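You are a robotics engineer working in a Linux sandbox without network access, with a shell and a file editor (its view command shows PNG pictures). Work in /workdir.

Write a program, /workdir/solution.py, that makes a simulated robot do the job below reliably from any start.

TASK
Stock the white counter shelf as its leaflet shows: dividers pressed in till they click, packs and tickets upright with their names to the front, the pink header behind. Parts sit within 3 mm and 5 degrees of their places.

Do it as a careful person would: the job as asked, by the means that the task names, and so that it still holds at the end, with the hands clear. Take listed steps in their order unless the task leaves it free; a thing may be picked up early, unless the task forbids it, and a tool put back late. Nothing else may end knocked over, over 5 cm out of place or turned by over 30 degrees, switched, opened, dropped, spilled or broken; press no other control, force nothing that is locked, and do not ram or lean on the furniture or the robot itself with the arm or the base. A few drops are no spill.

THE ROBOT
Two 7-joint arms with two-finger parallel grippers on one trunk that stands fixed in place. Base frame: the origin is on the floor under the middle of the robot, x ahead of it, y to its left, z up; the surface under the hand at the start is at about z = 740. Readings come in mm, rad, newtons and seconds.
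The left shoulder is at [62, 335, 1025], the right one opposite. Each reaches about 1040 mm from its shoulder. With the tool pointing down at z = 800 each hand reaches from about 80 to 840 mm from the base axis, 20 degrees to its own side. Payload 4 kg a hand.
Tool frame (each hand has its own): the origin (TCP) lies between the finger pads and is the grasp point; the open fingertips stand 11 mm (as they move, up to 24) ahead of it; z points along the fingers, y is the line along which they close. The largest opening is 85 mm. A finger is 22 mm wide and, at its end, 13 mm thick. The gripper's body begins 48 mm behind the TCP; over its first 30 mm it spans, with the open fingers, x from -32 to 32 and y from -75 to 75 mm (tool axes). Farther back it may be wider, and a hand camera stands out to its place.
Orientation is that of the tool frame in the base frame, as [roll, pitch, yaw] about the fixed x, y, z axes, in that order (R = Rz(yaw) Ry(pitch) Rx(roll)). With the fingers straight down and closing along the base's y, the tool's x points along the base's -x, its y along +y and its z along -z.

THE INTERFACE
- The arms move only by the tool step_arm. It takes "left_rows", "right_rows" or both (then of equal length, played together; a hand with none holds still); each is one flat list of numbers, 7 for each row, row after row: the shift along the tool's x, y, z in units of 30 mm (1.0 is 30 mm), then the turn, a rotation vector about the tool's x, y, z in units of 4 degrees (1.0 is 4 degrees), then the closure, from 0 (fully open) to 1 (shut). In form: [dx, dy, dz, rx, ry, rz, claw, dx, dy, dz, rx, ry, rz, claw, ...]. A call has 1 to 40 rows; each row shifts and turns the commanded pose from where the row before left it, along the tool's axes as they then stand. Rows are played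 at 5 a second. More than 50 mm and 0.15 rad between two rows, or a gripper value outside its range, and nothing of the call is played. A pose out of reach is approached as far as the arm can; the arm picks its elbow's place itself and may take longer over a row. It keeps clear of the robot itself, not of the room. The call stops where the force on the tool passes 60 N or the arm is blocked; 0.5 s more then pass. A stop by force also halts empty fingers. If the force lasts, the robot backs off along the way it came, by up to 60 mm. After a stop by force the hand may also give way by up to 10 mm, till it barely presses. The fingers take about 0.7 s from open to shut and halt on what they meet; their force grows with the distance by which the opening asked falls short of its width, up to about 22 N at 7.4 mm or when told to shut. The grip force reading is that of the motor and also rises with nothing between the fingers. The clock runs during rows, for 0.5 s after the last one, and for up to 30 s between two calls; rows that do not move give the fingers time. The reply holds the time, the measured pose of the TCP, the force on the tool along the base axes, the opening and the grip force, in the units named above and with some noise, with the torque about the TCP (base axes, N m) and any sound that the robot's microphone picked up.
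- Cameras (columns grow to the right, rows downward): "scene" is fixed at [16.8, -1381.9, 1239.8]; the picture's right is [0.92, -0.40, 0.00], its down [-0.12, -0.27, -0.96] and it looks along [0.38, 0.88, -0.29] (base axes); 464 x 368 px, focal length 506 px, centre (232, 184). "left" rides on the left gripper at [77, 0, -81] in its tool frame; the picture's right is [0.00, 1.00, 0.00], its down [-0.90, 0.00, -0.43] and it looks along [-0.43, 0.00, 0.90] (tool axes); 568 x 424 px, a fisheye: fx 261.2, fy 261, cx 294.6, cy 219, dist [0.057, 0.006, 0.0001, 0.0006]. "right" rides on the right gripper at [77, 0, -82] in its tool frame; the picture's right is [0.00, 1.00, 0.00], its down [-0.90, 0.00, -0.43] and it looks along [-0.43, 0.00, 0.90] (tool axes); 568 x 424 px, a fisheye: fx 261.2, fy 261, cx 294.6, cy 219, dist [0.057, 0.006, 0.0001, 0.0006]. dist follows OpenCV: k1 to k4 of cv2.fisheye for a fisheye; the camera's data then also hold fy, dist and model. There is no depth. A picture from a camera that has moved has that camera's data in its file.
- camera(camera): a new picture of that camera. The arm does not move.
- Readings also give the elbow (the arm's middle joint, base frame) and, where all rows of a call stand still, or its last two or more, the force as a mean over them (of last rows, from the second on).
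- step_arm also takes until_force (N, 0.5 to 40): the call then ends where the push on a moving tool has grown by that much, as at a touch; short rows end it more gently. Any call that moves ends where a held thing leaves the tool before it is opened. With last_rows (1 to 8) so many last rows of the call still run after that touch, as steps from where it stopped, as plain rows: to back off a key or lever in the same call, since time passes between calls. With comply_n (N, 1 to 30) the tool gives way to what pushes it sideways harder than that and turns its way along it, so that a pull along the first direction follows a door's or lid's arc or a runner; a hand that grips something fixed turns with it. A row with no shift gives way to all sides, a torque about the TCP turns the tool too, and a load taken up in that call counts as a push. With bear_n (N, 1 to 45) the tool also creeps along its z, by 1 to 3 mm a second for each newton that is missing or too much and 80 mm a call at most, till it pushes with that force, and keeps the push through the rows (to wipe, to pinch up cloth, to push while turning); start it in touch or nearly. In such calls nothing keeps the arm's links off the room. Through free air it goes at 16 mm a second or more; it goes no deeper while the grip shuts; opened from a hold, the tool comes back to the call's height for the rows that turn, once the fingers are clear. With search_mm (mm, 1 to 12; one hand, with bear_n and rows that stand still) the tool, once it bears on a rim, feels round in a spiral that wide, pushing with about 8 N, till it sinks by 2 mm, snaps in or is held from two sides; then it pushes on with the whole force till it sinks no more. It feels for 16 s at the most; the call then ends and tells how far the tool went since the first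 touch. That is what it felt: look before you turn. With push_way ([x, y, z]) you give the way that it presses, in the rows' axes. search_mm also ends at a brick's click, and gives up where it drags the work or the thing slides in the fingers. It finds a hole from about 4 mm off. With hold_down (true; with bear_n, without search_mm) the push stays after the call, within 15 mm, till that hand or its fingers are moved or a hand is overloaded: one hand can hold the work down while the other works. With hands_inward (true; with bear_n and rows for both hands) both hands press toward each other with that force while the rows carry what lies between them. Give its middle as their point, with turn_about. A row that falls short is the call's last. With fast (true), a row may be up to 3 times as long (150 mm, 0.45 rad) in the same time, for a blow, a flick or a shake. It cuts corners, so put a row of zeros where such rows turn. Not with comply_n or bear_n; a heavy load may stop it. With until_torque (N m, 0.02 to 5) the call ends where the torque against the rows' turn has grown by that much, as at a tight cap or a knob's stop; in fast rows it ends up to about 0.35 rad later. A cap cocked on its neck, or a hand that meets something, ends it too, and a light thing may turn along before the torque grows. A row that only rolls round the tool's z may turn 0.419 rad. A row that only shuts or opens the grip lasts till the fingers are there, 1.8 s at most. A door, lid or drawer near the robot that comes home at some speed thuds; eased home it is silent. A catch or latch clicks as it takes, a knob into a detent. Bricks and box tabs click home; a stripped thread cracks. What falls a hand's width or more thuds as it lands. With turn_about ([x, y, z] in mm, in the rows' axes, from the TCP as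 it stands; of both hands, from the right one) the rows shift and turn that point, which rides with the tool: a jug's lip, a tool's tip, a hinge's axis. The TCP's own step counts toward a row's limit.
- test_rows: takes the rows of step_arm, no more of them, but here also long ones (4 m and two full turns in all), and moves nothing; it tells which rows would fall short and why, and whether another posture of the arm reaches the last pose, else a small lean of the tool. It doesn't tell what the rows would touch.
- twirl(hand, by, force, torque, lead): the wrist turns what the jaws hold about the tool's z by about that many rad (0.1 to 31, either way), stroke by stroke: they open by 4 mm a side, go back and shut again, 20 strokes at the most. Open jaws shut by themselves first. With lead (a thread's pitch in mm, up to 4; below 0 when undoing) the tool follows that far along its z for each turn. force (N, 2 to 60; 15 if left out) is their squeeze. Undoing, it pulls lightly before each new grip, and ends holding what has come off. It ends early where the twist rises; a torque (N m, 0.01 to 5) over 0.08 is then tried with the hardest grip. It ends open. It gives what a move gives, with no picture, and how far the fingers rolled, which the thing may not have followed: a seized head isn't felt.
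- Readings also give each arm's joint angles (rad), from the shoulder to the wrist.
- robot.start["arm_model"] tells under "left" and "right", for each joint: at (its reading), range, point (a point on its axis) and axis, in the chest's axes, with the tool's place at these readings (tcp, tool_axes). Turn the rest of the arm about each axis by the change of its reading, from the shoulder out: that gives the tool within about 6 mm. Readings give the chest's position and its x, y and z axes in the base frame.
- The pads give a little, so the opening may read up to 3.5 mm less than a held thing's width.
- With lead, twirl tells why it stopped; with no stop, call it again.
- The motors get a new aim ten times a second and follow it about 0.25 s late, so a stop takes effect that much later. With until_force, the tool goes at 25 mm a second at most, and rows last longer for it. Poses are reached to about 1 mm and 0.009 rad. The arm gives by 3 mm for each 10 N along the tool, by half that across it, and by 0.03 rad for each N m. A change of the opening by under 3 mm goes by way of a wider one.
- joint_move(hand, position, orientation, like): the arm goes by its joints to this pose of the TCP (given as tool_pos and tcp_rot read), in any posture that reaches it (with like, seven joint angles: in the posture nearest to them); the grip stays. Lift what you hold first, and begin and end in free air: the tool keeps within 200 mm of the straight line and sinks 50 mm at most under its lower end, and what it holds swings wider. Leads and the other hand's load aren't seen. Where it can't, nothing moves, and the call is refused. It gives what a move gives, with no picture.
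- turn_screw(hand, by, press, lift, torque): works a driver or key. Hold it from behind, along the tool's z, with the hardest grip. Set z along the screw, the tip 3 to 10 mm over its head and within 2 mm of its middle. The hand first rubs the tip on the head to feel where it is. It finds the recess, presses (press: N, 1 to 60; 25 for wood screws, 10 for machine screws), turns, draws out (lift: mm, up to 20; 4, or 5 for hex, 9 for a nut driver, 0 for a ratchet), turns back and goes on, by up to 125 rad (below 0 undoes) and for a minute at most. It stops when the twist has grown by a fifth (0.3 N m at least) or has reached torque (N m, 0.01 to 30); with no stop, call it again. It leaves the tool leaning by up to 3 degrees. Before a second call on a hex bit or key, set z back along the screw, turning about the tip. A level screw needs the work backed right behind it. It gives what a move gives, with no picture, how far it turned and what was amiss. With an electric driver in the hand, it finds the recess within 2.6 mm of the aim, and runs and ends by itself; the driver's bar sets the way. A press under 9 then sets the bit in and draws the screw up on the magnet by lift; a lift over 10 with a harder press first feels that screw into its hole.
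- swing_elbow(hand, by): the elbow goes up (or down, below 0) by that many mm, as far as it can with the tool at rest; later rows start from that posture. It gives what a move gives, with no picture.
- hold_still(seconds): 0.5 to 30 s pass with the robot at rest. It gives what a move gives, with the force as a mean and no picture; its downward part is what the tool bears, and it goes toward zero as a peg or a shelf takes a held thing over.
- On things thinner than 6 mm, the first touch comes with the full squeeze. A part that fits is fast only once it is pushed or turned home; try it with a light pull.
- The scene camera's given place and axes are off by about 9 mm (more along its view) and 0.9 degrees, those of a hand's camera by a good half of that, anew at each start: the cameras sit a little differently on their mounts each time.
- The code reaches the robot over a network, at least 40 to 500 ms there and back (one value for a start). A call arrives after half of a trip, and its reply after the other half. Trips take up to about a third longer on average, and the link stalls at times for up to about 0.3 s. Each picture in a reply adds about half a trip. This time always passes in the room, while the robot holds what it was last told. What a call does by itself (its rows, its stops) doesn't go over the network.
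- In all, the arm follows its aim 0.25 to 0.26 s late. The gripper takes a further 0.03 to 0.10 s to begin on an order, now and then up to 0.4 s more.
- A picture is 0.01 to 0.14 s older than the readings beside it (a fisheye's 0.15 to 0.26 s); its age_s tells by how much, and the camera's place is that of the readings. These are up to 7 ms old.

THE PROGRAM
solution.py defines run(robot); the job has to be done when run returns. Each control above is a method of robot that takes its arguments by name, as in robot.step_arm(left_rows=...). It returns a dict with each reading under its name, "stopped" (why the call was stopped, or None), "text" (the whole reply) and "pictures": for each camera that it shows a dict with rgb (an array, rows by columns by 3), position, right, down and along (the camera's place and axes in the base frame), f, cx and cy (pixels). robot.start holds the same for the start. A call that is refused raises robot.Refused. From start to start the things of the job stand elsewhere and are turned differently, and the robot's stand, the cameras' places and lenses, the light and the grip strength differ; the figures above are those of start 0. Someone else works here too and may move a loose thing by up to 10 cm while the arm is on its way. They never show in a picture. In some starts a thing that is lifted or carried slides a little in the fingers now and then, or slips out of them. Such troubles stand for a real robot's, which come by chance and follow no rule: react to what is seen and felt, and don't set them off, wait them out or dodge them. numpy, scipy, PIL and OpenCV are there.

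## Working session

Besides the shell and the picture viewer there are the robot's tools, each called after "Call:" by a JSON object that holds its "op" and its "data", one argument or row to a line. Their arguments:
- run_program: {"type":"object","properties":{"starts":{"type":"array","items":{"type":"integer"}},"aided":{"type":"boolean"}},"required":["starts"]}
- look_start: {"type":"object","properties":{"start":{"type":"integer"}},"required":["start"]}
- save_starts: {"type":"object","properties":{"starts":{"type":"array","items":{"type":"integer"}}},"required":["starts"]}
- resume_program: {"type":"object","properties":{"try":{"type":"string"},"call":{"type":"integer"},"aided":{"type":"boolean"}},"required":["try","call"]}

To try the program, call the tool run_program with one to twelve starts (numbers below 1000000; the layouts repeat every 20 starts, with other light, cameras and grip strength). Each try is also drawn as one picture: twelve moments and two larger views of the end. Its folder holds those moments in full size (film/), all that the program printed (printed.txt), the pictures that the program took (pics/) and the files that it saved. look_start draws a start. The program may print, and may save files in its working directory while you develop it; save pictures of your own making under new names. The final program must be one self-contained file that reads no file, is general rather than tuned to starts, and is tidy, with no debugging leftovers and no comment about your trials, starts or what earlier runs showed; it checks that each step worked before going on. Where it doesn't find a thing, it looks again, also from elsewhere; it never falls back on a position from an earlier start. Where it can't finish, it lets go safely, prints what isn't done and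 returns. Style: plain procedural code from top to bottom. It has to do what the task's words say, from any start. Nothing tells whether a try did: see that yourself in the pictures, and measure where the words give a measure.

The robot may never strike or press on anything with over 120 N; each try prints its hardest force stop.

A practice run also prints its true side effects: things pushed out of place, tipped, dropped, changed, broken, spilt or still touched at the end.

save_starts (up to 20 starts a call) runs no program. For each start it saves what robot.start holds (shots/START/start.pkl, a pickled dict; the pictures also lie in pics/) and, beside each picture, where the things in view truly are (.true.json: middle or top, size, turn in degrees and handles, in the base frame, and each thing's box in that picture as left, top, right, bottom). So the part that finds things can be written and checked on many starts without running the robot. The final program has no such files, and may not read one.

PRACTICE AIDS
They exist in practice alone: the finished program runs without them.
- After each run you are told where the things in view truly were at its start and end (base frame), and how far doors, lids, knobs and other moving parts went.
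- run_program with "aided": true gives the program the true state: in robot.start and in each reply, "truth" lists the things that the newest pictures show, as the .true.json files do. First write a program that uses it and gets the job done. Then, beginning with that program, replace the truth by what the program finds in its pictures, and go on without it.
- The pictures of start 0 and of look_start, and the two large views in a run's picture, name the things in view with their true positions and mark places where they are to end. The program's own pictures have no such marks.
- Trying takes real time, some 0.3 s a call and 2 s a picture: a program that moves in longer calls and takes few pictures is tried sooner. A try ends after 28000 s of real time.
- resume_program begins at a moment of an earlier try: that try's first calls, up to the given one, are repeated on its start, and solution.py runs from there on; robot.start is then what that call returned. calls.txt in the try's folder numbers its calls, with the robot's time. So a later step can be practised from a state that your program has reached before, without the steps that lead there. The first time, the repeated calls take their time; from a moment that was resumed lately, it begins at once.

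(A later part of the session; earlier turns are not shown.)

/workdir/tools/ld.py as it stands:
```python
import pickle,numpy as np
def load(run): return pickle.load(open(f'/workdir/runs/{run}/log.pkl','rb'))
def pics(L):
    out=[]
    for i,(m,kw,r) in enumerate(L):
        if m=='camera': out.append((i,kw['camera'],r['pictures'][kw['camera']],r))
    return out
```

```bash
cd /workdir; sed -n 1,340p dev/p5_job.py
```

```text
# Gripping.

# For each kind: the turn that lays the fingers' line across the part, its width there, the room that the
# open fingers may leave, and places for the TCP in the part's frame with the tool's lean, the best first.
GRIPS = {'divider': (90, 3.0, (20, 11), [(0, 0, 22, 0), (0, 20, 22, 0), (0, -20, 22, 0), (0, 0, 22, 15), (0, 0, 22, -15)]),
         'pack': (0, 43.5, (18, 10, 5), [(0, 0, 38, 0), (18, 0, 38, 0), (-18, 0, 38, 0), (0, 0, 38, 15), (0, 0, 38, -15)]),
         'ticket': (90, 56.0, (9,), [(0, -3.5, 18, 0), (0, -3.5, 27, 0), (0, -8, 18, 0)]),
         'header': (0, 4.0, (20, 9), [(0, 0, 24, 0), (0, 0, 38, 0)] + [(x, 0, z, 0) for x in (24, -24, 48, -48) for z in (24, 38)])}
# How far from its middle a fallen part may be taken so that there is room for the other hand.
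ASIDE = {'divider': (40, 29, 50), 'pack': (26,), 'ticket': (0,), 'header': (50, 72)}
HOVER = {'divider': 40, 'pack': 36, 'ticket': 36, 'header': 44}


def has_fallen(pose):
    return upward_axis(pose)[2] == 0


def upright_grips(kind):
    """Ways to hold a part from its top. A grip has the tool's pose in the part's frame, and the reverse once it is held."""
    across, width, spares, points = GRIPS[kind]
    grips = []
    for (i, (x, y, z, lean)), (j, spare), half in product(enumerate(points), enumerate(spares), (0, 180)):
        T = shift(x, y, z) @ turn('z', across + half) @ DOWN @ turn('y', lean * (-1 if half else 1))
        grips.append({'pose': T, 'held': inv(T), 'width': width, 'opening': width + spare, 'slack': 0, 'cost': 0.3 * i + 0.15 * j})
    return grips


def side_grips(kind, pose, offsets):
    """Ways to take a fallen part across its height, rather with the fingers level, to which the part then turns.

    At a thin part the fingertips go down to what it lies on."""
    up, width, grips = upward_axis(pose), SIZE[kind][2], []
    along, lean = np.cross(up, [0, 0, 1]), np.arctan2(pose[2, 2], pose[2, :3] @ up)
    thickness, length = abs(up) @ CORE[kind], abs(along) @ CORE[kind]
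    for k, frame in enumerate([twist(np.r_[0, 0, 0, along * lean]), np.eye(4)]):
        level = (box_corners(kind, inv(frame)) @ up).min() - 1 if thickness < 10 else thickness / 2 - 20
        for (i, offset), spare, side, half in product(enumerate(offsets), (12, 6), (-1, 1), (-1, 1)):
            T = shift(*up * (level + fingertip(width + spare)) + along * side * offset * (length > 50))
            T[:3, :3] = np.c_[along * half, [0, 0, half], -up]
            grips.append({'pose': frame @ T, 'held': inv(T), 'width': width, 'opening': width + spare,
                          'slack': (4 + 14 * k * abs(lean)) * (thickness < 10), 'cost': 0.2 * i + 0.6 * (spare < 12) + 1.5 * k})
    return grips


def end_grips(pose):
    """Ways to take a ticket by its two ends with the fingers straight down, however far it leans."""
    width, rest, grips = SIZE['ticket'][0], levelled(pose), []
    rest[2, 3] += bottom('ticket', pose) - bottom('ticket', rest)
    edge = apply(pose, lattice(box(0, 0, 0, 0, -18, 18), 2)) - [0, 0, width / 2 * abs(pose[2, 0])]
    level = max(edge[:, 2].min() - 2.5, edge[:, 2].max() - 16)
    edge = edge[edge[:, 2] > level, :2]
    for offset, half in product((0, 6, -6, 12, -12), (90, -90)):
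        T = pointing_down(*edge.mean(0), level + fingertip(width + 9), np.degrees(np.arctan2(pose[1, 0], pose[0, 0])) + half) @ shift(offset)
        if abs(offset) < 7 + norm(edge[0] - edge[-1]) / 2 and abs(pose[2, 0]) < 0.35:
            grips.append({'pose': inv(pose) @ T, 'held': inv(T) @ rest, 'width': width, 'opening': width + 9,
                          'slack': 4, 'cost': abs(offset) / 20 - 2})
    return grips


def usable_grips(hand, part, pose, grips):
    """Those of the grips that this hand can reach and has room for with the part in this pose, each with a score."""
    kind, others, usable = part['kind'], all_but(part), []
    for grip in grips:
        T = pose @ grip['pose']
        if tilt(T) > 125 and reaches(hand, T, T @ shift(z=-HOVER[kind])):
            room = min(room_for(width, [T @ shift(z=-grip['slack'] - fingertip(width) + fingertip(grip['opening']))], others)
                       for width in (grip['opening'], grip['width']))
            failures = sum(max(apart(T, blocked)) < 5 for blocked in part['blocked'])
            score = min(room, 4) + 0.02 * min(room, 30) + 5 - grip['cost'] - 0.002 * abs(wrist_turn(hand, T)) - 2 * failures
            if room > -2 and score > 0:
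                usable.append({**grip, 'hand': hand, 'score': score})
    return usable


def next_grip(part, pose):
    """The best grip for the part's next step, with the goal, or None.

    The right hand takes an upright part for its seat; the left hand takes a fallen one, without a goal, to pass it over."""
    kind, choices = part['kind'], []
    if has_fallen(pose):
        choices = [(grip['score'], grip, None) for grip in usable_grips('left', part, pose, side_grips(kind, pose, ASIDE[kind]))]
    else:
        for grip, seat in product(usable_grips('right', part, pose, upright_grips(kind)), seats(part)):
            end = seat @ inv(grip['held'])
            if reaches('right', end, shift(z=30) @ end):
                choices.append((grip['score'] - 0.002 * abs(wrist_turn('right', end)) - 0.003 * apart(pose, seat)[1], grip, seat))
    return max(choices, key=lambda choice: choice[0])[1:] if choices else None


def best_fit(part, views, guesses, give, within=4, about=None):
    """The best of the fine fits from several guesses; the first has a small lead."""
    fits = [fit_part(part, views, guess, give, all_but(part), within, about) for guess in guesses]
    note('fits', np.array([f[1] for f in fits]))
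    return max(fits, key=lambda fit: fit[1] + 0.08 * (fit is fits[0]))


def look_before_grip(hand, part, grip):
    """Brings the open hand just over the part and measures where it is now."""
    kind = part['kind']
    make_way_for(hand)
    set_opening(hand, grip['opening'])
    for _ in range(3):
        before = part['pose']
        travel(hand, before @ grip['pose'] @ shift(z=-HOVER[kind]))
        views, across = [look(hand)], (before @ grip['pose'])[:2, 0 if kind == 'ticket' else 1]
        guesses = [shift(*across * step) @ before for step in (0, 3, -3)]
        if in_the_way(views[0], box_corners(kind, before), all_but(part)).mean() > 0.8:
            pose, quality = before, 1
        elif kind == 'pack':
            pose, quality = fit_part(part, views, before, ON_THE_LEVEL, all_but(part))
        elif kind == 'header' and not has_fallen(before):
            pose, quality = best_fit(part, views, guesses, [0.7, 5, 0, 0, 0, 0.05], about=before)
        else:
            pose, quality = best_fit(part, views, guesses, ON_THE_LEVEL)
            if kind == 'ticket' and tilt(pose) < 10:
                pose = fit_card(part, views, pose)[0]
        note('hover', name(part), (inv(before) @ pose)[:3, 3], heading(inv(before) @ pose), quality, truth_error(part, pose))
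        if quality < 0.5:
            raise Mishap(f'the {name(part)} is not where it was')
        part['pose'] = pose
        if max(apart(pose, before)) < 3.5:
            return


def holds(hand, width):
    return max(0.5 * width, width - 5) < opening(hand) < width + 4


def check_held(part):
    part['pose'] = tool(part['hand']) @ part['held']
    if not holds(part['hand'], part['width']):
        raise Mishap(f'the {name(part)} is not in the fingers')


def close_on(hand, part, grip):
    """Goes the last way to the grip and shuts the fingers; gives the part's pose in the tool frame."""
    T = part['pose'] @ grip['pose']
    if not feel(hand, T, 5, 2 if grip['slack'] else 4):
        settle(hand, T)
    elif apart(tool(hand), T)[0] > grip['slack'] + 1:
        part['blocked'].append(T)
        raise Mishap(f'the fingers met something at the {name(part)}')
    set_opening(hand, 0)
    off = inv(tool(hand)) @ T
    note('closed', name(part), hand, off[:3, 3], opening(hand), reading[hand + '_ft_force'])
    if not holds(hand, grip['width']):
        part['blocked'].append(T)
        set_opening(hand, min(opening(hand) + 9, grip['opening']))
        raise Mishap(f'the fingers missed the {name(part)}')
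    return twist([off[0, 3], 0, off[2, 3], 0, rotvec(off)[1], 0]) @ grip['held']


def pick_up(part, grip, goal):
    hand = grip['hand']
    look_before_grip(hand, part, grip)
    part.update(held=close_on(hand, part, grip), hand=hand, goal=goal, width=grip['width'],
                sure=tilt(part['pose']) < 0.5, pressed=False, blocked=[])
    check_held(part)


def carry(part, goal):
    move(part['hand'], *route(part, goal), speed=30)
    check_held(part)


def let_go(part):
    """Opens the fingers a little and draws them back off the part."""
    check_held(part)
    hand, part['hand'] = part['hand'], None
    set_opening(hand, part['width'] + (4.5 if part['kind'] == 'pack' else 9))
    move(hand, tool(hand) @ shift(z=-38), speed=6)


def set_down(part, pose):
    """Lowers the part until it stands; it may have slid down in the fingers on its way."""
    hand, aim = part['hand'], pose @ inv(part['held'])
    if not feel(hand, shift(z=13) @ aim, 5, 3):
        settle(hand, shift(z=13) @ aim, 0.6)
    touched = feel(hand, shift(z=-7) @ aim, 3, 1)
    gap = tool(hand)[2, 3] - aim[2, 3]
    note('set down', touched, (inv(pose) @ tool(hand) @ part['held'])[:3, 3], truth_error(part, pose))
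    if not touched or gap > 22:
        raise Mishap(f'the {name(part)} does not stand where it should')
    part['held'] = inv(tool(hand)) @ shift(z=-gap) @ tool(hand) @ part['held']
    let_go(part)


def free_poses(part):
    """Poses in which the part would rest on the bare table within easy reach of the next hand; near and roomy ones first."""
    kind, heights, found = part['kind'], skyline(all_but(part)), []
    spots = lattice(work_area, 15)
    spots = spots[abs(norm(spots[:, :2] - SHOULDER['left' if has_fallen(part['pose']) else 'right'][:2], axis=1) - 490) < 190]
    for angle, margin in product((0, 30, -30, 60, -60, 90, -90), (32, 14)):
        rest = turn('z', angle) @ shift(*-part['pose'][:3, 3]) @ levelled(part['pose'])
        rest = shift(z=-bottom(kind, rest)) @ rest
        free = spots[beneath(heights, box_corners(kind, rest), margin)[tuple(map_cells(spots).T)] < 1]
        found += [(norm(spot - part['pose'][:3, 3]) + 0.3 * abs(angle) - 8 * margin, shift(*spot) @ rest) for spot in free]
    return [pose for _, pose in sorted(found, key=lambda item: item[0])[:400:2]]


def free_goal(part, grips):
    """One of these grips with a pose on the table that it can bring the part to, for a better grip there; or None."""
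    for goal in free_poses(part) if grips else []:
        for grip in grips:
            T = goal @ inv(grip['held'])
            if reaches(grip['hand'], T, shift(z=40) @ T) and room_for(grip['opening'], [shift(z=7) @ T], all_but(part)) > 0:
                if next_grip(part, goal):
                    return grip, goal
                break
    return None


def choose_free_goal(part):
    """Gives the held part a goal on the table, from where it can be taken anew."""
    choice = free_goal(part, [{'hand': part['hand'], 'held': part['held'], 'opening': part['width'] + 9}])
    if not choice:
        raise Mishap(f'there is no room for the {name(part)}')
    part.update(goal=choice[1], sure=False)


def put_aside(part):
    """Sets the part down on the table; one that did not stand upright before is then looked at anew."""
    carry(part, shift(z=25) @ part['goal'])
    set_down(part, part['goal'])
    if not part['sure']:
        find_again(part)


def drag(part, way):
    """Presses the shut fingertips lightly on the part's top and draws it along."""
    middle = part['pose'][:2, 3]
    points = apply(part['pose'], np.concatenate([lattice(b, 4) for b in BOXES[part['kind']]]))
    height = points[norm(points[:, :2] - middle, axis=1) < 15, 2].max() + fingertip(0)
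    choices = [(-1, None, None)]
    for hand, yaw in product(HANDS, range(0, 360, 45)):
        T = pointing_down(*middle, height, heading(shelf['pose']) + yaw)
        room = room_for(0, [shift(*fraction * way) @ T for fraction in (0, 0.5, 1)], all_but(part))
        if room > 0 and reaches(hand, T, shift(*way) @ T, shift(z=30) @ T):
            choices.append((min(room, 8) + 3 * (hand == 'right') + (yaw % 90 == 0) - abs(wrist_turn(hand, T)) / 160, hand, T))
    _, hand, top = max(choices, key=lambda choice: choice[0])
    if not hand:
        raise Mishap(f'no hand can get at the {name(part)}')
    make_way_for(hand)
    set_opening(hand, 0)
    travel(hand, shift(z=14) @ top)
    settle(hand, shift(z=14) @ top)
    if not feel(hand, shift(z=-10) @ top, 2.5, 2):
        raise Mishap(f'the {name(part)} is not where it was')
    start = tool(hand)
    take(robot.step_arm(**{hand + '_rows': rows_through(hand, way_through(hand, [shift(*way) @ start], 3))}, bear_n=3, comply_n=8))
    note('dragged', name(part), way, (start - top)[:3, 3], (tool(hand) - start)[:3, 3], reading[hand + '_ft_force'], truth_now(part))
    move(hand, shift(z=25) @ tool(hand), speed=6)
    part['pose'] = shift(*way) @ part['pose']


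def way_out(part):
    """The shift over the table that takes the part into the open without running it into anything, or None.

    A standing divider can only be drawn lengthwise; a standing card only by its face, which lays it down."""
    kind, pose = part['kind'], part['pose']
    solid = (skyline(all_but(part)) > bottom(kind, pose) - TABLE + 4).astype(np.uint8)
    gaps = MAP_CELL * (cv2.distanceTransform(1 - solid, cv2.DIST_L2, 3) - cv2.distanceTransform(solid, cv2.DIST_L2, 3))
    points = apply(pose, frame_of(centred(*SIZE[kind]), 6))
    angles = range(0, 360, 30) if kind == 'pack' or tilt(pose) > 10 else (90, 270)
    choices = []
    for angle, length in product(angles, (12, 24, 40, 60)):
        way = length * turn('z', heading(pose) + angle)[:3, 0]
        passed = gaps[tuple(map_cells(points + np.linspace(0, 1, 21)[:, None, None] * way).T)].clip(max=30).T
        end = (pose[:3, 3] + way)[:2]
        astray = norm(end - end.clip(*work_area[:, :2]))
        if passed.min() > min(passed[0].min(), 6) - 4:
            choices.append((passed[-1].min() + passed[-1].mean() - 0.1 * length - 0.7 * astray, way))
    return max(choices, key=lambda choice: choice[0])[1] if choices else None


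def take_hold(part):
    """Picks the part up for its next step or else for a better spot on the table; a hemmed-in part is first drawn out."""
    kind, pose = part['kind'], part['pose']
    direct = not (kind == 'ticket' and part['blocked']) if has_fallen(pose) else tilt(pose) < (0.5 if kind == 'pack' else 45)
    choice = next_grip(part, pose) if direct else None
    if not choice:
        grips = side_grips(kind, pose, sorted({0, ASIDE[kind][0] / 2, *ASIDE[kind]})) if has_fallen(pose) else upright_grips(kind)
        grips += end_grips(pose) if kind == 'ticket' else []
        grips = [grip for hand in HANDS for grip in usable_grips(hand, part, pose, grips)]
        choice = free_goal(part, sorted(grips, key=lambda grip: -grip['score'])[:24])
    way = way_out(part) if not choice or len(part['blocked']) > 1 else None
    if way is not None:
        part['blocked'].clear()
        drag(part, way)
        find_again(part)
    elif choice:
        pick_up(part, *choice)
    else:
        raise Mishap(f'no hand can take the {name(part)}')


def room_on_way(part, A, B):
    """How near the hand and the part that it holds come to other things between two poses of the tool."""
    poses = stretch(part['hand'], A, B, 25)
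    load = np.array([apply(T @ part['held'], frame_of(centred(*SIZE[part['kind']]), 15)) for T in poses])
    return min(room_for(FULL_OPENING, poses, all_but(part)), clearance(load.reshape(-1, 3), all_but(part)))


def offer(part):
    """Holds the part out with the left hand, leaning toward the right one; gives the grip that this can take."""
    left = inv(part['held'])
    grips = sorted(upright_grips(part['kind']), key=lambda grip: grip['cost'] - min(apart(grip['pose'], left)[0], 58))
    grips = [grip for grip in grips if np.allclose(grip['pose'][:3, 3], grips[0]['pose'][:3, 3]) and grip['cost'] == grips[0]['cost']]
    pose = shift(max(420, shelf['pose'][0, 3] - 140), -20, TABLE + 110)
    carry(part, shift(*(pose - part['pose'])[:2, 3], TABLE + 108 - bottom(part['kind'], part['pose'])) @ part['pose'])
    for height, azimuth in product((110, 150, 200), (0, -20, 20, -40, 40)):
        ways = apply(turn('z', azimuth), [[0, -1, -1], [0, 1, -1]])
        pose[2, 3], pose[:3, :3] = TABLE + height, Rotation.align_vectors(unit(ways), [left[:3, 2], [0, 0, -1]])[0].as_matrix()
        stops = shift(z=pose[2, 3] - part['pose'][2, 3]) @ tool('left'), pose @ left
        if not (reaches('left', *stops) and room_on_way(part, *stops) > 10 and can_move('left', *stops)):
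            continue
        for grip in sorted(grips, key=lambda grip: abs(wrist_turn('right', pose @ grip['pose']))):
            T = pose @ grip['pose']
            if room_for(FULL_OPENING, [T], all_but(part)) > 12 and reaches('right', T):
                move('left', *stops, speed=25)
                check_held(part)
                if can_move('right', T @ shift(z=-80), T):
                    note('meeting', pose[:3, 3], azimuth, grip['pose'][:3, 3], wrist_turn('left', stops[1]), wrist_turn('right', T))
                    return grip
    raise Mishap(f'the hands cannot pass the {name(part)}')


def hand_over(part):
    """Passes a fallen part from the left hand to the right, which takes it by its top and turns it upright."""
    make_way_for('left')
    wound_up.add('left')
    grip = offer(part)
    set_opening('right', grip['opening'])
    clear = part['pose'] @ grip['pose'] @ shift(z=-80)
    travel('right', clear)
    wound_up.add('right')
    try:
        held = close_on('right', part, grip)
```

```bash
cd /workdir; sed -n 341,700p dev/p5_job.py
```

```text
    except Mishap:
        set_opening('right', grip['opening'])
        move('right', clear, speed=15)
        raise
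    set_opening('left', part['width'] + 12)
    part.update(hand='right', held=held, width=grip['width'])
    move('left', tool('left') @ shift(z=-80), speed=12)
    make_way_for('right')
    check_held(part)
    T = tool('right')
    move('right', pointing_down(*T[:3, 3], heading(T)), speed=25)
    check_held(part)
    if part['kind'] == 'pack':
        choose_free_goal(part)
    else:
        part['goal'] = min(seats(part), key=lambda seat: max(140, abs(wrist_turn('right', seat @ inv(held)))))


# Stocking the shelf.

# How far above its seat a part may come to rest on a rim, and where round the seat the mouth is felt for.
RIM = {'divider': 17.0, 'ticket': 11.0, 'header': 16.0}
FEELING = [(0, 0), (0, -1), (0, 1), (1.2, 0), (-1.2, 0), (0, 0), (0, 2), (0, -2), (2.4, 0), (-2.4, 0), (0, 3.2), (0, -3.2)]
PACK_SHORT = 6.0
# The tool's pose in a pack's frame when both fingertips push on its front.
PUSHING = shift(0, -22, -18) @ turn('x', 18) @ turn('z', -90) @ DOWN @ shift(-11, 0, -fingertip(26))
ATTEMPTS, ROUNDS = 4, 3


def seats(part):
    """The poses in which a part is where it belongs."""
    seat = shelf['pose'] @ shift(*part['place'])
    return [seat, seat @ HALF_TURN] if part['kind'] in ('divider', 'header') else [seat]


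def nearest_seat(part, pose=None):
    return min(seats(part), key=lambda seat: apart(seat, part['pose'] if pose is None else pose)[1])


def is_in_shelf(part):
    return bool(part['place']) and apart(part['pose'], nearest_seat(part))[0] < 15


def in_place(part):
    """Whether the part is at its seat; each time that it has been set right, it is given more of the tolerance."""
    distance, angle = apart(part['pose'], nearest_seat(part))
    limit = np.clip(1.4 + 0.4 * part['looks'], 1.8, 2.8)
    straight = angle < limit + (1.0 if part['kind'] == 'pack' else 1.7)
    return not part['hand'] and distance < limit and straight and (part['kind'] != 'divider' or has_clicked())


def has_clicked():
    """A divider snaps into its groove, and pops when it comes loose again."""
    sounds = ' '.join(heard)
    return sounds.rfind('snap') > sounds.rfind('pop')


def give_way(hand):
    """The shift that takes the tool off what it rubs against at its side."""
    force = np.multiply(reading[hand + '_ft_force'], [1, 1, 0])
    return shift(*unit(force) * min(0.45 * norm(force), 2) * (norm(force) > 2.3))


def put_in_slot(part):
    """Lowers a divider, ticket or header into its groove or slot, feeling for the mouth."""
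    kind, hand, seat = part['kind'], part['hand'], nearest_seat(part, part['goal'])
    back, right = shelf['pose'][:3, 1], shelf['pose'][:3, 0]
    middle, rim = shift(*0.5 * back * (kind == 'ticket')) @ seat @ inv(part['held']), RIM[kind]
    carry(part, shift(z=rim + 19) @ shift(*-8 * back * (kind == 'divider')) @ seat)
    settle(hand, shift(z=rim + 19) @ middle)
    middle = give_way(hand) @ middle
    settle(hand, shift(z=rim + 19) @ middle)
    if feel(hand, shift(z=rim + 3) @ middle, 4, 1.5) and not has_clicked():
        rim = max(rim, (tool(hand) - middle)[2, 3])
        move(hand, shift(z=4) @ tool(hand), speed=6)
    for du, dv in FEELING[:None if kind == 'header' else 6]:
        middle = give_way(hand) @ middle
        if not has_clicked():
            aim = shift(*du * right + dv * back) @ middle
            settle(hand, shift(z=rim + 3) @ aim, 0.6)
            feel(hand, shift(z=-5) @ aim, 3.5, 0.8)
        gap = touched = (tool(hand) - middle)[2, 3]
        note('mouth', name(part), du, dv, gap, (inv(shelf['pose']) @ tool(hand) @ part['held'])[:3, 3] - part['place'], reading[hand + '_ft_force'], truth_error(part, seat))
        if kind == 'divider' and 2 < gap < 15 and not has_clicked():
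            feel(hand, shift(z=-gap - 5) @ tool(hand), 8, 0.8)
        elif kind == 'ticket' and gap > 4:
            take(robot.step_arm(**{hand + '_rows': rows_through(hand, [tool(hand)] * 3)}, bear_n=4, search_mm=3))
        gap = (tool(hand) - middle)[2, 3]
        note('  then', gap, (inv(shelf['pose']) @ tool(hand) @ part['held'])[:3, 3] - part['place'], truth_error(part, seat))
        lowest, highest = -2.8 - 3 * (touched > 4), max(RIM[kind] - 2.5, rim - RIM[kind] + 3, touched - 7)
        if (gap < 7.5 or has_clicked()) if kind == 'divider' else lowest < gap < highest:
            let_go(part)
            return part.update(pose=seat)
        if gap < 0:
            middle = shift(*2.5 * back * (1 if kind == 'ticket' else -1)) @ middle
        rim = np.clip(touched, rim, RIM[kind] + 19)
        move(hand, shift(z=rim + 4 - gap) @ tool(hand), speed=6)
        check_held(part)
    raise Mishap(f'the {name(part)} did not go in')


def awaits_press(part):
    distance, angle = apart(part['pose'], nearest_seat(part))
    return part['kind'] == 'divider' and not part['pressed'] and distance < 8 and angle < 5


def press_home(part):
    """Presses a divider down with the shut fingertips, a little harder each time, till it has clicked."""
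    hand, seat, part['pressed'] = 'right', nearest_seat(part), True
    tops = [each @ shift(z=SIZE['divider'][2] / 2 + fingertip(0)) @ DOWN for each in seats(part)]
    top = min(tops, key=lambda T: abs(wrist_turn(hand, T)))
    make_way_for(hand)
    set_opening(hand, 0)
    travel(hand, shift(z=12) @ top)
    for force in (4, 7, 10, 14):
        if not has_clicked():
            play(hand, way_through(hand, [shift(z=-12) @ top], 0.8), until_force=force)
            note('pressed', force, (tool(hand) - top)[2, 3], has_clicked(), truth_error(part, seat))
            move(hand, shift(z=12) @ top, speed=6)
    if not has_clicked():
        raise Mishap('the divider has not clicked')
    part['pose'] = seat


def put_in_lane(part):
    """Brings a pack in over the lane's front and stands it short of its seat, to leave room for the rear finger."""
    hand, seat, lift = part['hand'], seats(part)[0], shift(z=31)
    before, short = seat @ shift(y=-108 - part['place'][1]), seat @ shift(y=-PACK_SHORT)
    carry(part, lift @ before)
    settle(hand, lift @ before @ inv(part['held']), 1.2)
    if feel(hand, lift @ short @ inv(part['held']), 7, 5):
        move(hand, lift @ before @ inv(part['held']), speed=15)
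        raise Mishap(f'the {name(part)} met something')
    set_down(part, short)


def stands_near(part):
    """Whether a pack can be set right without a new grip; a longer push also straightens it."""
    off = inv(nearest_seat(part)) @ part['pose']
    straight = tilt(off) < 5 and abs(heading(off)) < (4 if off[1, 3] < -3 else 2.8)
    return part['kind'] == 'pack' and (abs(off[:3, 3]) < [8, 13, 2]).all() and straight


def set_right(part):
    """A pack that stands short of its seat is pushed, low on its front; any other near it is drawn there by its top."""
    seat = seats(part)[0]
    du, dv = (inv(seat) @ part['pose'])[:2, 3]
    before = seat @ shift(y=dv - 7) @ PUSHING
    if abs(du) < 1.3 + abs(dv) / 6 and dv < 1 and room_for(26, [before], all_but(part)) > -1:
        push_home(part, before)
    else:
        way = seat[:3, :2] @ [-du, -1.2 * dv]
        drag(part, way + 0.6 * unit(way))
    part['pose'] = seat


def push_home(part, before):
    hand, seat = 'right', seats(part)[0]
    make_way_for(hand)
    set_opening(hand, 26)
    travel(hand, shift(z=25) @ before)
    stuck = feel(hand, before, 5, 5)
    for short in (1.2, 0.3):
        if not stuck and (inv(seat) @ tool(hand) @ inv(PUSHING))[1, 3] < -0.9:
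            stuck = feel(hand, seat @ shift(y=-short) @ PUSHING, 6, 1.5)
    note('pushed', name(part), stuck, (inv(seat) @ tool(hand) @ inv(PUSHING))[:3, 3], truth_error(part, seat))
    move(hand, shift(z=max(0, (tool(hand) - before)[2, 3])) @ before, shift(z=70) @ before, speed=15)
    if stuck:
        raise Mishap(f'the fingers met something at the {name(part)}')


def follow_shelf(views):
    """The shelf stands loose; if it has been nudged, what is in it has gone along."""
    pose, quality = fit_shelf(views, shelf['pose'], parts)
    note('shelf check', (inv(shelf['pose']) @ pose)[:2, 3], heading(inv(shelf['pose']) @ pose), quality)
    if quality > 0.6:
        for part in parts:
            if is_in_shelf(part):
                part['pose'] = pose @ inv(shelf['pose']) @ part['pose']
        shelf['pose'] = pose


def measure_at_seat(part, views):
    """Gives the pose of a part that has been put in, and how sure it is.

    A pack may be shifted on its lane's floor. A card may lean in its slot, stand behind it or have one end on its rim."""
    kind, seat = part['kind'], nearest_seat(part)
    foot = seat @ shift(z=-SIZE[kind][2] / 2)
    if kind == 'pack':
        guesses = [seat @ shift(du, dv) for du, dv in ((0, 0), (0, -4), (0, 4), (0, -8), (4, 0), (-4, 0))]
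        pose, quality = best_fit(part, views, guesses, [3, 3, 0, 0, 0, 0.05], about=foot)
    else:
        guesses = [foot @ turn('x', lean) @ inv(foot) @ seat for lean in (0, -2, 2, -4, 4, -6, 6)] + [seat @ shift(y=6)]
        guesses += [seat @ shift(z=RIM[kind] / 2) @ turn('y', side * np.degrees(RIM[kind] / SIZE[kind][0])) for side in (-1, 1)]
        pose, quality = best_fit(part, views, guesses, [1, 0.7, 0, 0.05, 0, 0.01], within=2, about=foot)
        quality = print_match(part, pose, views, unseen=quality * (kind == 'header'))
    note('measure', name(part), (inv(seat) @ pose)[:3, 3], np.degrees(rotvec(inv(seat) @ pose)), quality, 'TRUE', truth_error(part, seat))
    return pose, quality


def inspect(part):
    """Measures how the shelf stands and how the part sits in it; for a divider its click tells more."""
    x, y, z = nearest_seat(part)[:3, 3]
    make_way_for('right')
    views = [view_from('right', x - 35, y + dy, z - TABLE + 85, -25) for dy in (-75, 45)]
    follow_shelf(views)
    part['looks'] += 1
    if part['kind'] != 'divider':
        part['pose'], quality = measure_at_seat(part, views)
        if quality < 0.42:
            raise Mishap(f'the {name(part)} is not seen in its place')
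    part['done'] = in_place(part)


def advance(part):
    """Takes the next step that brings the part toward its seat."""
    if not part['hand']:
        step = inspect if in_place(part) else set_right if stands_near(part) else press_home if awaits_press(part) else take_hold
    elif part['goal'] is None:
        step = hand_over
    elif apart(part['goal'], seats(part)[0])[0] > 20:
        step = put_aside
    else:
        step = put_in_lane if part['kind'] == 'pack' else put_in_slot
    step(part)


def raise_hands():
    for hand in HANDS:
        if tool(hand)[2, 3] < TABLE + 140:
            play(hand, way_through(hand, [shift(z=TABLE + 140 - tool(hand)[2, 3]) @ tool(hand)], 15))


def recover(part):
    """After a mishap: a part that is still held is set down to be taken anew, any other is looked for."""
    hand = part['hand']
    if hand:
        set_opening(hand, 0)
        part['pose'] = tool(hand) @ part['held']
        if not holds(hand, part['width']):
            note('DROPPED', name(part), part['pose'][:3, 3], opening(hand), truth_now(part))
            part['hand'] = None
    for each in HANDS:
        if each != part['hand'] and not asked_opening[each]:
            set_opening(each, opening(each) + 8)
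    raise_hands()
    if not part['hand']:
        find_again(part)
    else:
        check_held(part)
        choose_free_goal(part)


def release(part):
    """Lowers a part that cannot be put in onto whatever is below it, and lets go."""
    hand, part['hand'] = part['hand'], None
    with suppress(Mishap, robot.Refused):
        feel(hand, shift(z=TABLE - tool(hand)[2, 3]) @ tool(hand), 4, 4)
    with suppress(Mishap, robot.Refused):
        set_opening(hand, opening(hand) + 9)
        raise_hands()


def put_in(part):
    """Tries to bring one part to its seat, whatever happens on the way."""
    heard.clear()
    part.update(done=False, looks=0, pressed=False)
    for _ in range(ATTEMPTS):
        try:
            if part['mishaps']:
                recover(part)
            for _ in range(20):
                advance(part)
                if part['done']:
                    return part.update(mishaps=0)
        except (Mishap, robot.Refused) as mishap:
            print(f'Trying again: {mishap}.')
            note('MISHAP', mishap)
        part['mishaps'] += 1
    if part['hand']:
        release(part)


def stock(kind):
    """Puts in all parts of a kind: the rear places first, and of these the one whose part stands nearest.

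    A part that gives trouble waits till the others are out of its way."""
    for _ in range(ROUNDS):
        waiting = [part for part in parts if part['kind'] == kind and not part['done']]
        while waiting:
            taken = [part['place'] for part in parts if is_in_shelf(part)]
            free = [part['place'] if is_in_shelf(part) else next(place for place in places_of(part) if place not in taken)
                    for part in waiting]
            distances = norm(apply(inv(shelf['pose']), [part['pose'][:3, 3] for part in waiting]) - [60, -160, 0], axis=1)
            k = min(range(len(waiting)), key=lambda k: (-free[k][1], distances[k]))
            waiting[k]['place'] = free[k]
            put_in(waiting.pop(k))


def disturbed_parts():
    """Looks over the stocked shelf for parts that later work has moved."""
    views, disturbed = views_by_shelf('right', [(-90, y, 160, -20) for y in (-150, -50, 50, 150)]), []
    follow_shelf(views)
    for part in parts:
        if part['done'] and part['kind'] != 'divider':
            pose, quality = measure_at_seat(part, views)
            distance, angle = apart(pose, nearest_seat(part))
            if quality < 0.35 or distance > 2.4 or angle > 3.6:
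                disturbed.append(part)
    return disturbed


def check_all():
    for _ in range(ROUNDS):
        disturbed = disturbed_parts()
        for part in disturbed:
            put_in(part)
        if not disturbed:
            return


def run(the_robot):
    global robot
    robot = the_robot
    reading.update(robot.start)
    try:
        survey()
        for kind in ('divider', 'pack', 'ticket', 'header'):
            stock(kind)
        check_all()
        travel('right', PARKED['right'])
    except (Mishap, robot.Refused) as mishap:
        print(f'Stopped: {mishap}.')
    undone = [name(part) for part in parts if not part['done']]
    print('Not done: ' + (', '.join(undone) or 'the whole job') if undone or not parts else 'The shelf is stocked.')
```

```bash
cd /workdir; cat build.sh final.sh; cat tools/ed.py tools/lib.py; ls dev tools runs | head -150
```

```text
#!/bin/sh
cd /workdir
cat dev/p1_base.py > solution.py; printf '\n\n' >> solution.py
cat dev/p2_see.py dev/p3_room.py dev/p4_find.py dev/p5_job.py $1 dev/rec.py >> solution.py
python -c "import ast;ast.parse(open('solution.py').read())"
#!/bin/sh
cd /workdir
{ cat dev/p0_head.py dev/p1_base.py; printf '\n\n'; cat dev/p2_see.py dev/p3_room.py dev/p4_find.py dev/p5_job.py; } | grep -v '^ *note(' > ${1:-solution.py}
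python -c "import ast;ast.parse(open('${1:-solution.py}').read())"
def sub(f,a,b,n=1):
    s=open(f).read(); assert s.count(a)>=1,(f,a); assert n==0 or s.count(a)==n,(f,a,s.count(a)); open(f,'w').write(s.replace(a,b))
def between(f,a,b,new):
    """replace from the start of a up to the start of b"""
    s=open(f).read(); i=s.index(a); j=s.index(b,i+1) if b else len(s); open(f,'w').write(s[:i]+new+s[j:])
p1,p2,p3,p4,p5=['/workdir/dev/'+n+'.py' for n in('p1_base','p2_see','p3_room','p4_find','p5_job')]
import sys,types,pickle,os
sys.path.insert(0,'/workdir/tools')
from ld import *
from mont import mont
import cv2
def module(parts=('p1_base','p2_see')):
    M=types.ModuleType('M'); src='\n\n'.join(open(f'/workdir/dev/{p}.py').read() for p in parts)
    open('/tmp/M.py','w').write(src); exec(compile(src,'/tmp/M.py','exec'),M.__dict__); M.note=lambda *a:None; M.truth_error=M.truth_now=lambda *a:''; return M
class Fake:
    def __init__(s,r): s.r=r
    def camera(s,camera): return s.r
def views_of(M,L):
    V=[]
    M.wood_tone.clear()
    for h in M.HANDS: M.mount[h]=np.eye(4)
    for i,(m,kw,r) in enumerate(L):
        if 'right_tool_pos' in r: M.reading.clear(); M.reading.update(r)
        if m=='camera' and kw['camera']!='scene':
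            M.robot=Fake(r); v=M.look(kw['camera']); v['i']=i; v['truth']=r.get('truth'); V.append(v)
    return V
def all_truth(L):
    d={}
    for m,kw,r in L:
        for t in r.get('truth',[]): d[(t['name'],tuple(t['centre']))]=t
    return list(d.values())
def draw(M,v,pts,scale=1.5,col=(0,0,255),im=None,r=.9):
    if im is None: im=cv2.resize(v['picture']['rgb'][...,::-1],None,fx=scale,fy=scale,interpolation=cv2.INTER_CUBIC)
    for p in (M.project(v,pts) if pts.shape[1]==3 else pts):
        if abs(p).max()<3000: cv2.circle(im,tuple(np.round(((p+.5)*scale-.5)*16).astype(int).tolist()),int(r*16),col,-1,cv2.LINE_AA,4)
    return im
SURVEY=['008_start%d'%s for s in(14,15,22,33,39,45,48,52)]
np.set_printoptions(suppress=True,linewidth=200,precision=3)
ALL=('p1_base','p2_see','p3_room','p4_find','p5_job')
def tpart(M,t):
    n=t['name'];k=[k for k in('pack','divider','ticket','header') if k in n]
    if not k: return None
    k=k[0];c=n.split()[0] if k!='divider' else 'black'
    z=t['centre'][2]-(.25 if k=='pack' else 0)
    return dict(kind=k,colour=c,pose=M.shift(t['centre'][0],t['centre'][1],z)@M.turn('z',t['yaw']),place=None,hand=None)
def scene(M,run,upto=64):
    """survey views, calibrated; the shelf pose; true parts"""
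    L=load(run)
    if run.startswith('008'): upto=len(L)
    V=views_of(M,L[:upto]); f=f'/workdir/runs/{run}/cal.pkl'
    if not os.path.exists(f):
        t=[t for t in L[0][2]['truth'] if 'shelf' in t['name']][0]
        S=M.shift(*t['centre'][:2],740)@M.turn('z',t['yaw'])@M.shift(y=2)
        for h,n in(('left',3),('right',5)):
            vs=[v for v in V[2:] if v['hand']==h][:n]
            for _ in range(2): S,q=M.fit_shelf(vs,S,calibrate=True)
        pickle.dump((S,dict(M.mount)),open(f,'wb'))
    S,mt=pickle.load(open(f,'rb'));M.mount.update(mt)
    for v in V: v.pop('clear',None)
    P=[p for p in (tpart(M,t) for t in all_truth(L[:upto])) if p]
    return V,S,P
RUNS=SURVEY+['014_start%d'%s for s in(7,6,3,1)]
def state(M,run):
    """views, calibrated mounts from the notes, shelf"""
    import re,ast
    L=load(run);V=views_of(M,L)
    for line in open(f'/workdir/runs/{run}/notes.txt'):
        m=re.match(r'\[\d+\] shelf (left|right) (\[.*?\]) (\S+) (\S+) (\[.*?\]) (\[.*?\])',line)
        if m and float(m[4])>.74:
            T=M.twist(np.r_[ast.literal_eval(m[5]),np.array(ast.literal_eval(m[6]))/1000]);M.mount[m[1]]=T
            S=M.shift(*ast.literal_eval(m[2]),740)@M.turn('z',float(m[3]))
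    M.mount['left']=np.eye(4)
    for v in V: v.pop('clear',None)
    for _ in range(2): M.leftq=M.fit_shelf(V[2:5],S,calibrate=True,doubt=0.5)[1]
    for v in V: v.pop('clear',None)
    M.shelf['pose']=S;M.fixtures[1:]=M.shelf,M.find_leaflet(V[:10])
    return L,V,S
def crop(M,v,pose,kind,scale=3,half=(75,55),outline=True,extra=None):
    c=M.project(v,pose[None,:3,3])[0]
    pts,_=M.outline(kind,M.apply(M.inv(pose),M.eye(v)[:3,3]),4)
    im=draw(M,v,M.apply(pose,pts) if outline else np.zeros((0,3)),scale=scale,r=.8)
    if extra is not None: im=cv2.resize((255*extra).astype(np.uint8),im.shape[1::-1])[...,None].repeat(3,2)
    im=cv2.copyMakeBorder(im,600,600,600,600,0);x,y=(c*scale+600).astype(int);a,b=int(half[0]*scale),int(half[1]*scale)
    return im[y-b:y+b,x-a:x+a]
def world(M,run):
    """the surveyed world of a run, without pictures"""
    f=f'/workdir/runs/{run}/world.pkl'
    if not os.path.exists(f):
        L,V,S=state(M,run);P=pickle.load(open(f'/workdir/runs/{run}/parts.pkl','rb'))
        pickle.dump((S,M.fixtures[2],P,{k:v for k,v in L[59][2].items() if k!='pictures'} | {k:v for k,v in L[58][2].items() if k!='pictures'}),open(f,'wb'))
    S,leaf,P,r=pickle.load(open(f,'rb'))
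    M.shelf['pose']=S;M.fixtures[1:]=M.shelf,leaf;M.parts[:]=P;M.reading.update(r)
    for p in P: p.update(blocked=[],mishaps=0);M.fixtures.extend(M.rack_for(p,p['pose']))
    mm=np.array([t['pose'][:3,3] for t in P+[M.shelf]]);M.work_area[:]=M.box(mm[:,0].min()+20,S[0,3]+70,mm[:,1].min(),mm[:,1].max(),740,740)
    return S,P
_C={}
def at(M,run,i,pictures=True):
    """sets M to the state after call i of a run (as it was just before call i+1); gives the log"""
    if _C.get('run')!=run:
        _C.clear();_C.update(run=run,S=pickle.load(open(f'/workdir/runs/{run}/states.pkl','rb')),L=load(run))
    S,L=_C['S'][min(i,len(_C['S'])-1)],_C['L']
    M.parts[:]=[{k:(list(v) if isinstance(v,list) else v) for k,v in p.items()} for p in S['parts']];M.shelf['pose']=S['shelf'];M.fixtures[1:]=[M.shelf]+[dict(f) for f in S['fixtures']]
    M.mount.update(S['mount']);M.wood_tone.update(S['wood_tone']);M.work_area[:]=S['work_area'];M.asked_opening.update(S['asked_opening']);M.heard[:]=S['heard']
    for m,k,r in L[max(0,i-6):i+1]:
        if 'right_tool_pos' in r: M.reading.update(r)
    return L
def views(M,L,a,b):
    V=[]
    for i in range(max(0,a-4),b+1):
        m,kw,r=L[i]
        if 'right_tool_pos' in r: M.reading.update(r)
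        if m=='camera' and i>=a: M.robot=Fake(r);v=M.look(kw['camera']);v['i']=i;v['truth']=r.get('truth');V.append(v)
    return V
def part_of(M,name,near=None):
    c=[p for p in M.parts if M.name(p)==name]
    return c[0] if near is None else min(c,key=lambda p:np.linalg.norm(p['pose'][:2,3]-near))
def pic_views(M,run,a=1,b=10**6,opening=85):
    """views from the pictures of an unrecorded try"""
    import glob,json
    V=[]
    for f in sorted(glob.glob(f'/workdir/runs/{run}/pics/*_*.json'),key=lambda f:int(os.path.basename(f).split('_')[0])):
        i,hand=os.path.basename(f)[:-5].split('_');i=int(i)
        if not a<=i<=b or hand=='scene' or 'true' in hand: continue
        p=json.load(open(f));p['rgb']=cv2.imread(f[:-5]+'.png')[...,::-1].copy()
        C=M.shift(*p['position']);C[:3,:3]=M.Rotation.from_matrix(np.c_[p['right'],p['down'],p['along']]).as_matrix()
        K=M.shift(77,0,-81.5);K[:3,:3]=M.Rotation.from_matrix(np.c_[[0,1,0],[-.9,0,-.43],[-.43,0,.9]]).as_matrix();T=C@M.inv(K)
        M.reading.update({hand+'_tool_pos':T[:3,3],hand+'_tcp_rot':M.Rotation.from_matrix(T[:3,:3]).as_euler('xyz'),hand+'_gripper_width':opening})
        M.robot=Fake({'pictures':{hand:p}});v=M.look(hand);v['i']=i;V.append(v)
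    return V
dev:
p0_head.py
p1_base.py
p2_see.py
p3_room.py
p4_find.py
p5_job.py
rec.py
x1.py
x10.py
x11.py
x12.py
x13.py
x14.py
x2.py
x3.py
x4.py
x5.py
x6.py
x7.py
x8.py
x9.py
xlib.py

runs:
002_start1
003_start0
004_start0
005_start0
005_start1
005_start2
005_start3
008_start14
008_start15
008_start22
008_start33
008_start39
008_start45
008_start48
008_start52
009_start0
010_start0
011_start0
011_start1
011_start10
011_start11
011_start2
011_start3
011_start4
011_start5
011_start6
011_start7
011_start8
011_start9
012_start0
013_start7
014_start1
014_start3
014_start6
014_start7
015_start0
015_start11
015_start13
015_start17
015_start2
015_start4
015_start5
015_start6
016_start0
016_start1
016_start10
016_start14
016_start17
016_start2
016_start24
016_start26
016_start3
016_start5
016_start8
016_start9
017_start10
017_start12
017_start15
017_start16
017_start18
017_start19
017_start2
017_start26
017_start4
017_start7
017_start8
017_start9
018_start0
019_start0
020_start18
021_start0
021_start1
021_start11
021_start3
022_start13
022_start14
022_start15
022_start17
022_start18
022_start2
022_start5
022_start8
023_start10
023_start12
023_start15
023_start19
023_start3
023_start6
024_start60
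024_start61
024_start62
024_start63
024_start64
024_start65
024_start66
024_start67
024_start68
024_start69
025_start70
025_start71
025_start73
025_start74
025_start76
025_start77
025_start78
025_start79
026_start90
026_start91
026_start92
026_start93
026_start94
026_start95
026_start96
026_start97
026_start98
026_start99
027_start93
027_start98
027_start99

tools:
a_.py
ba.py
check.py
e1.py
```

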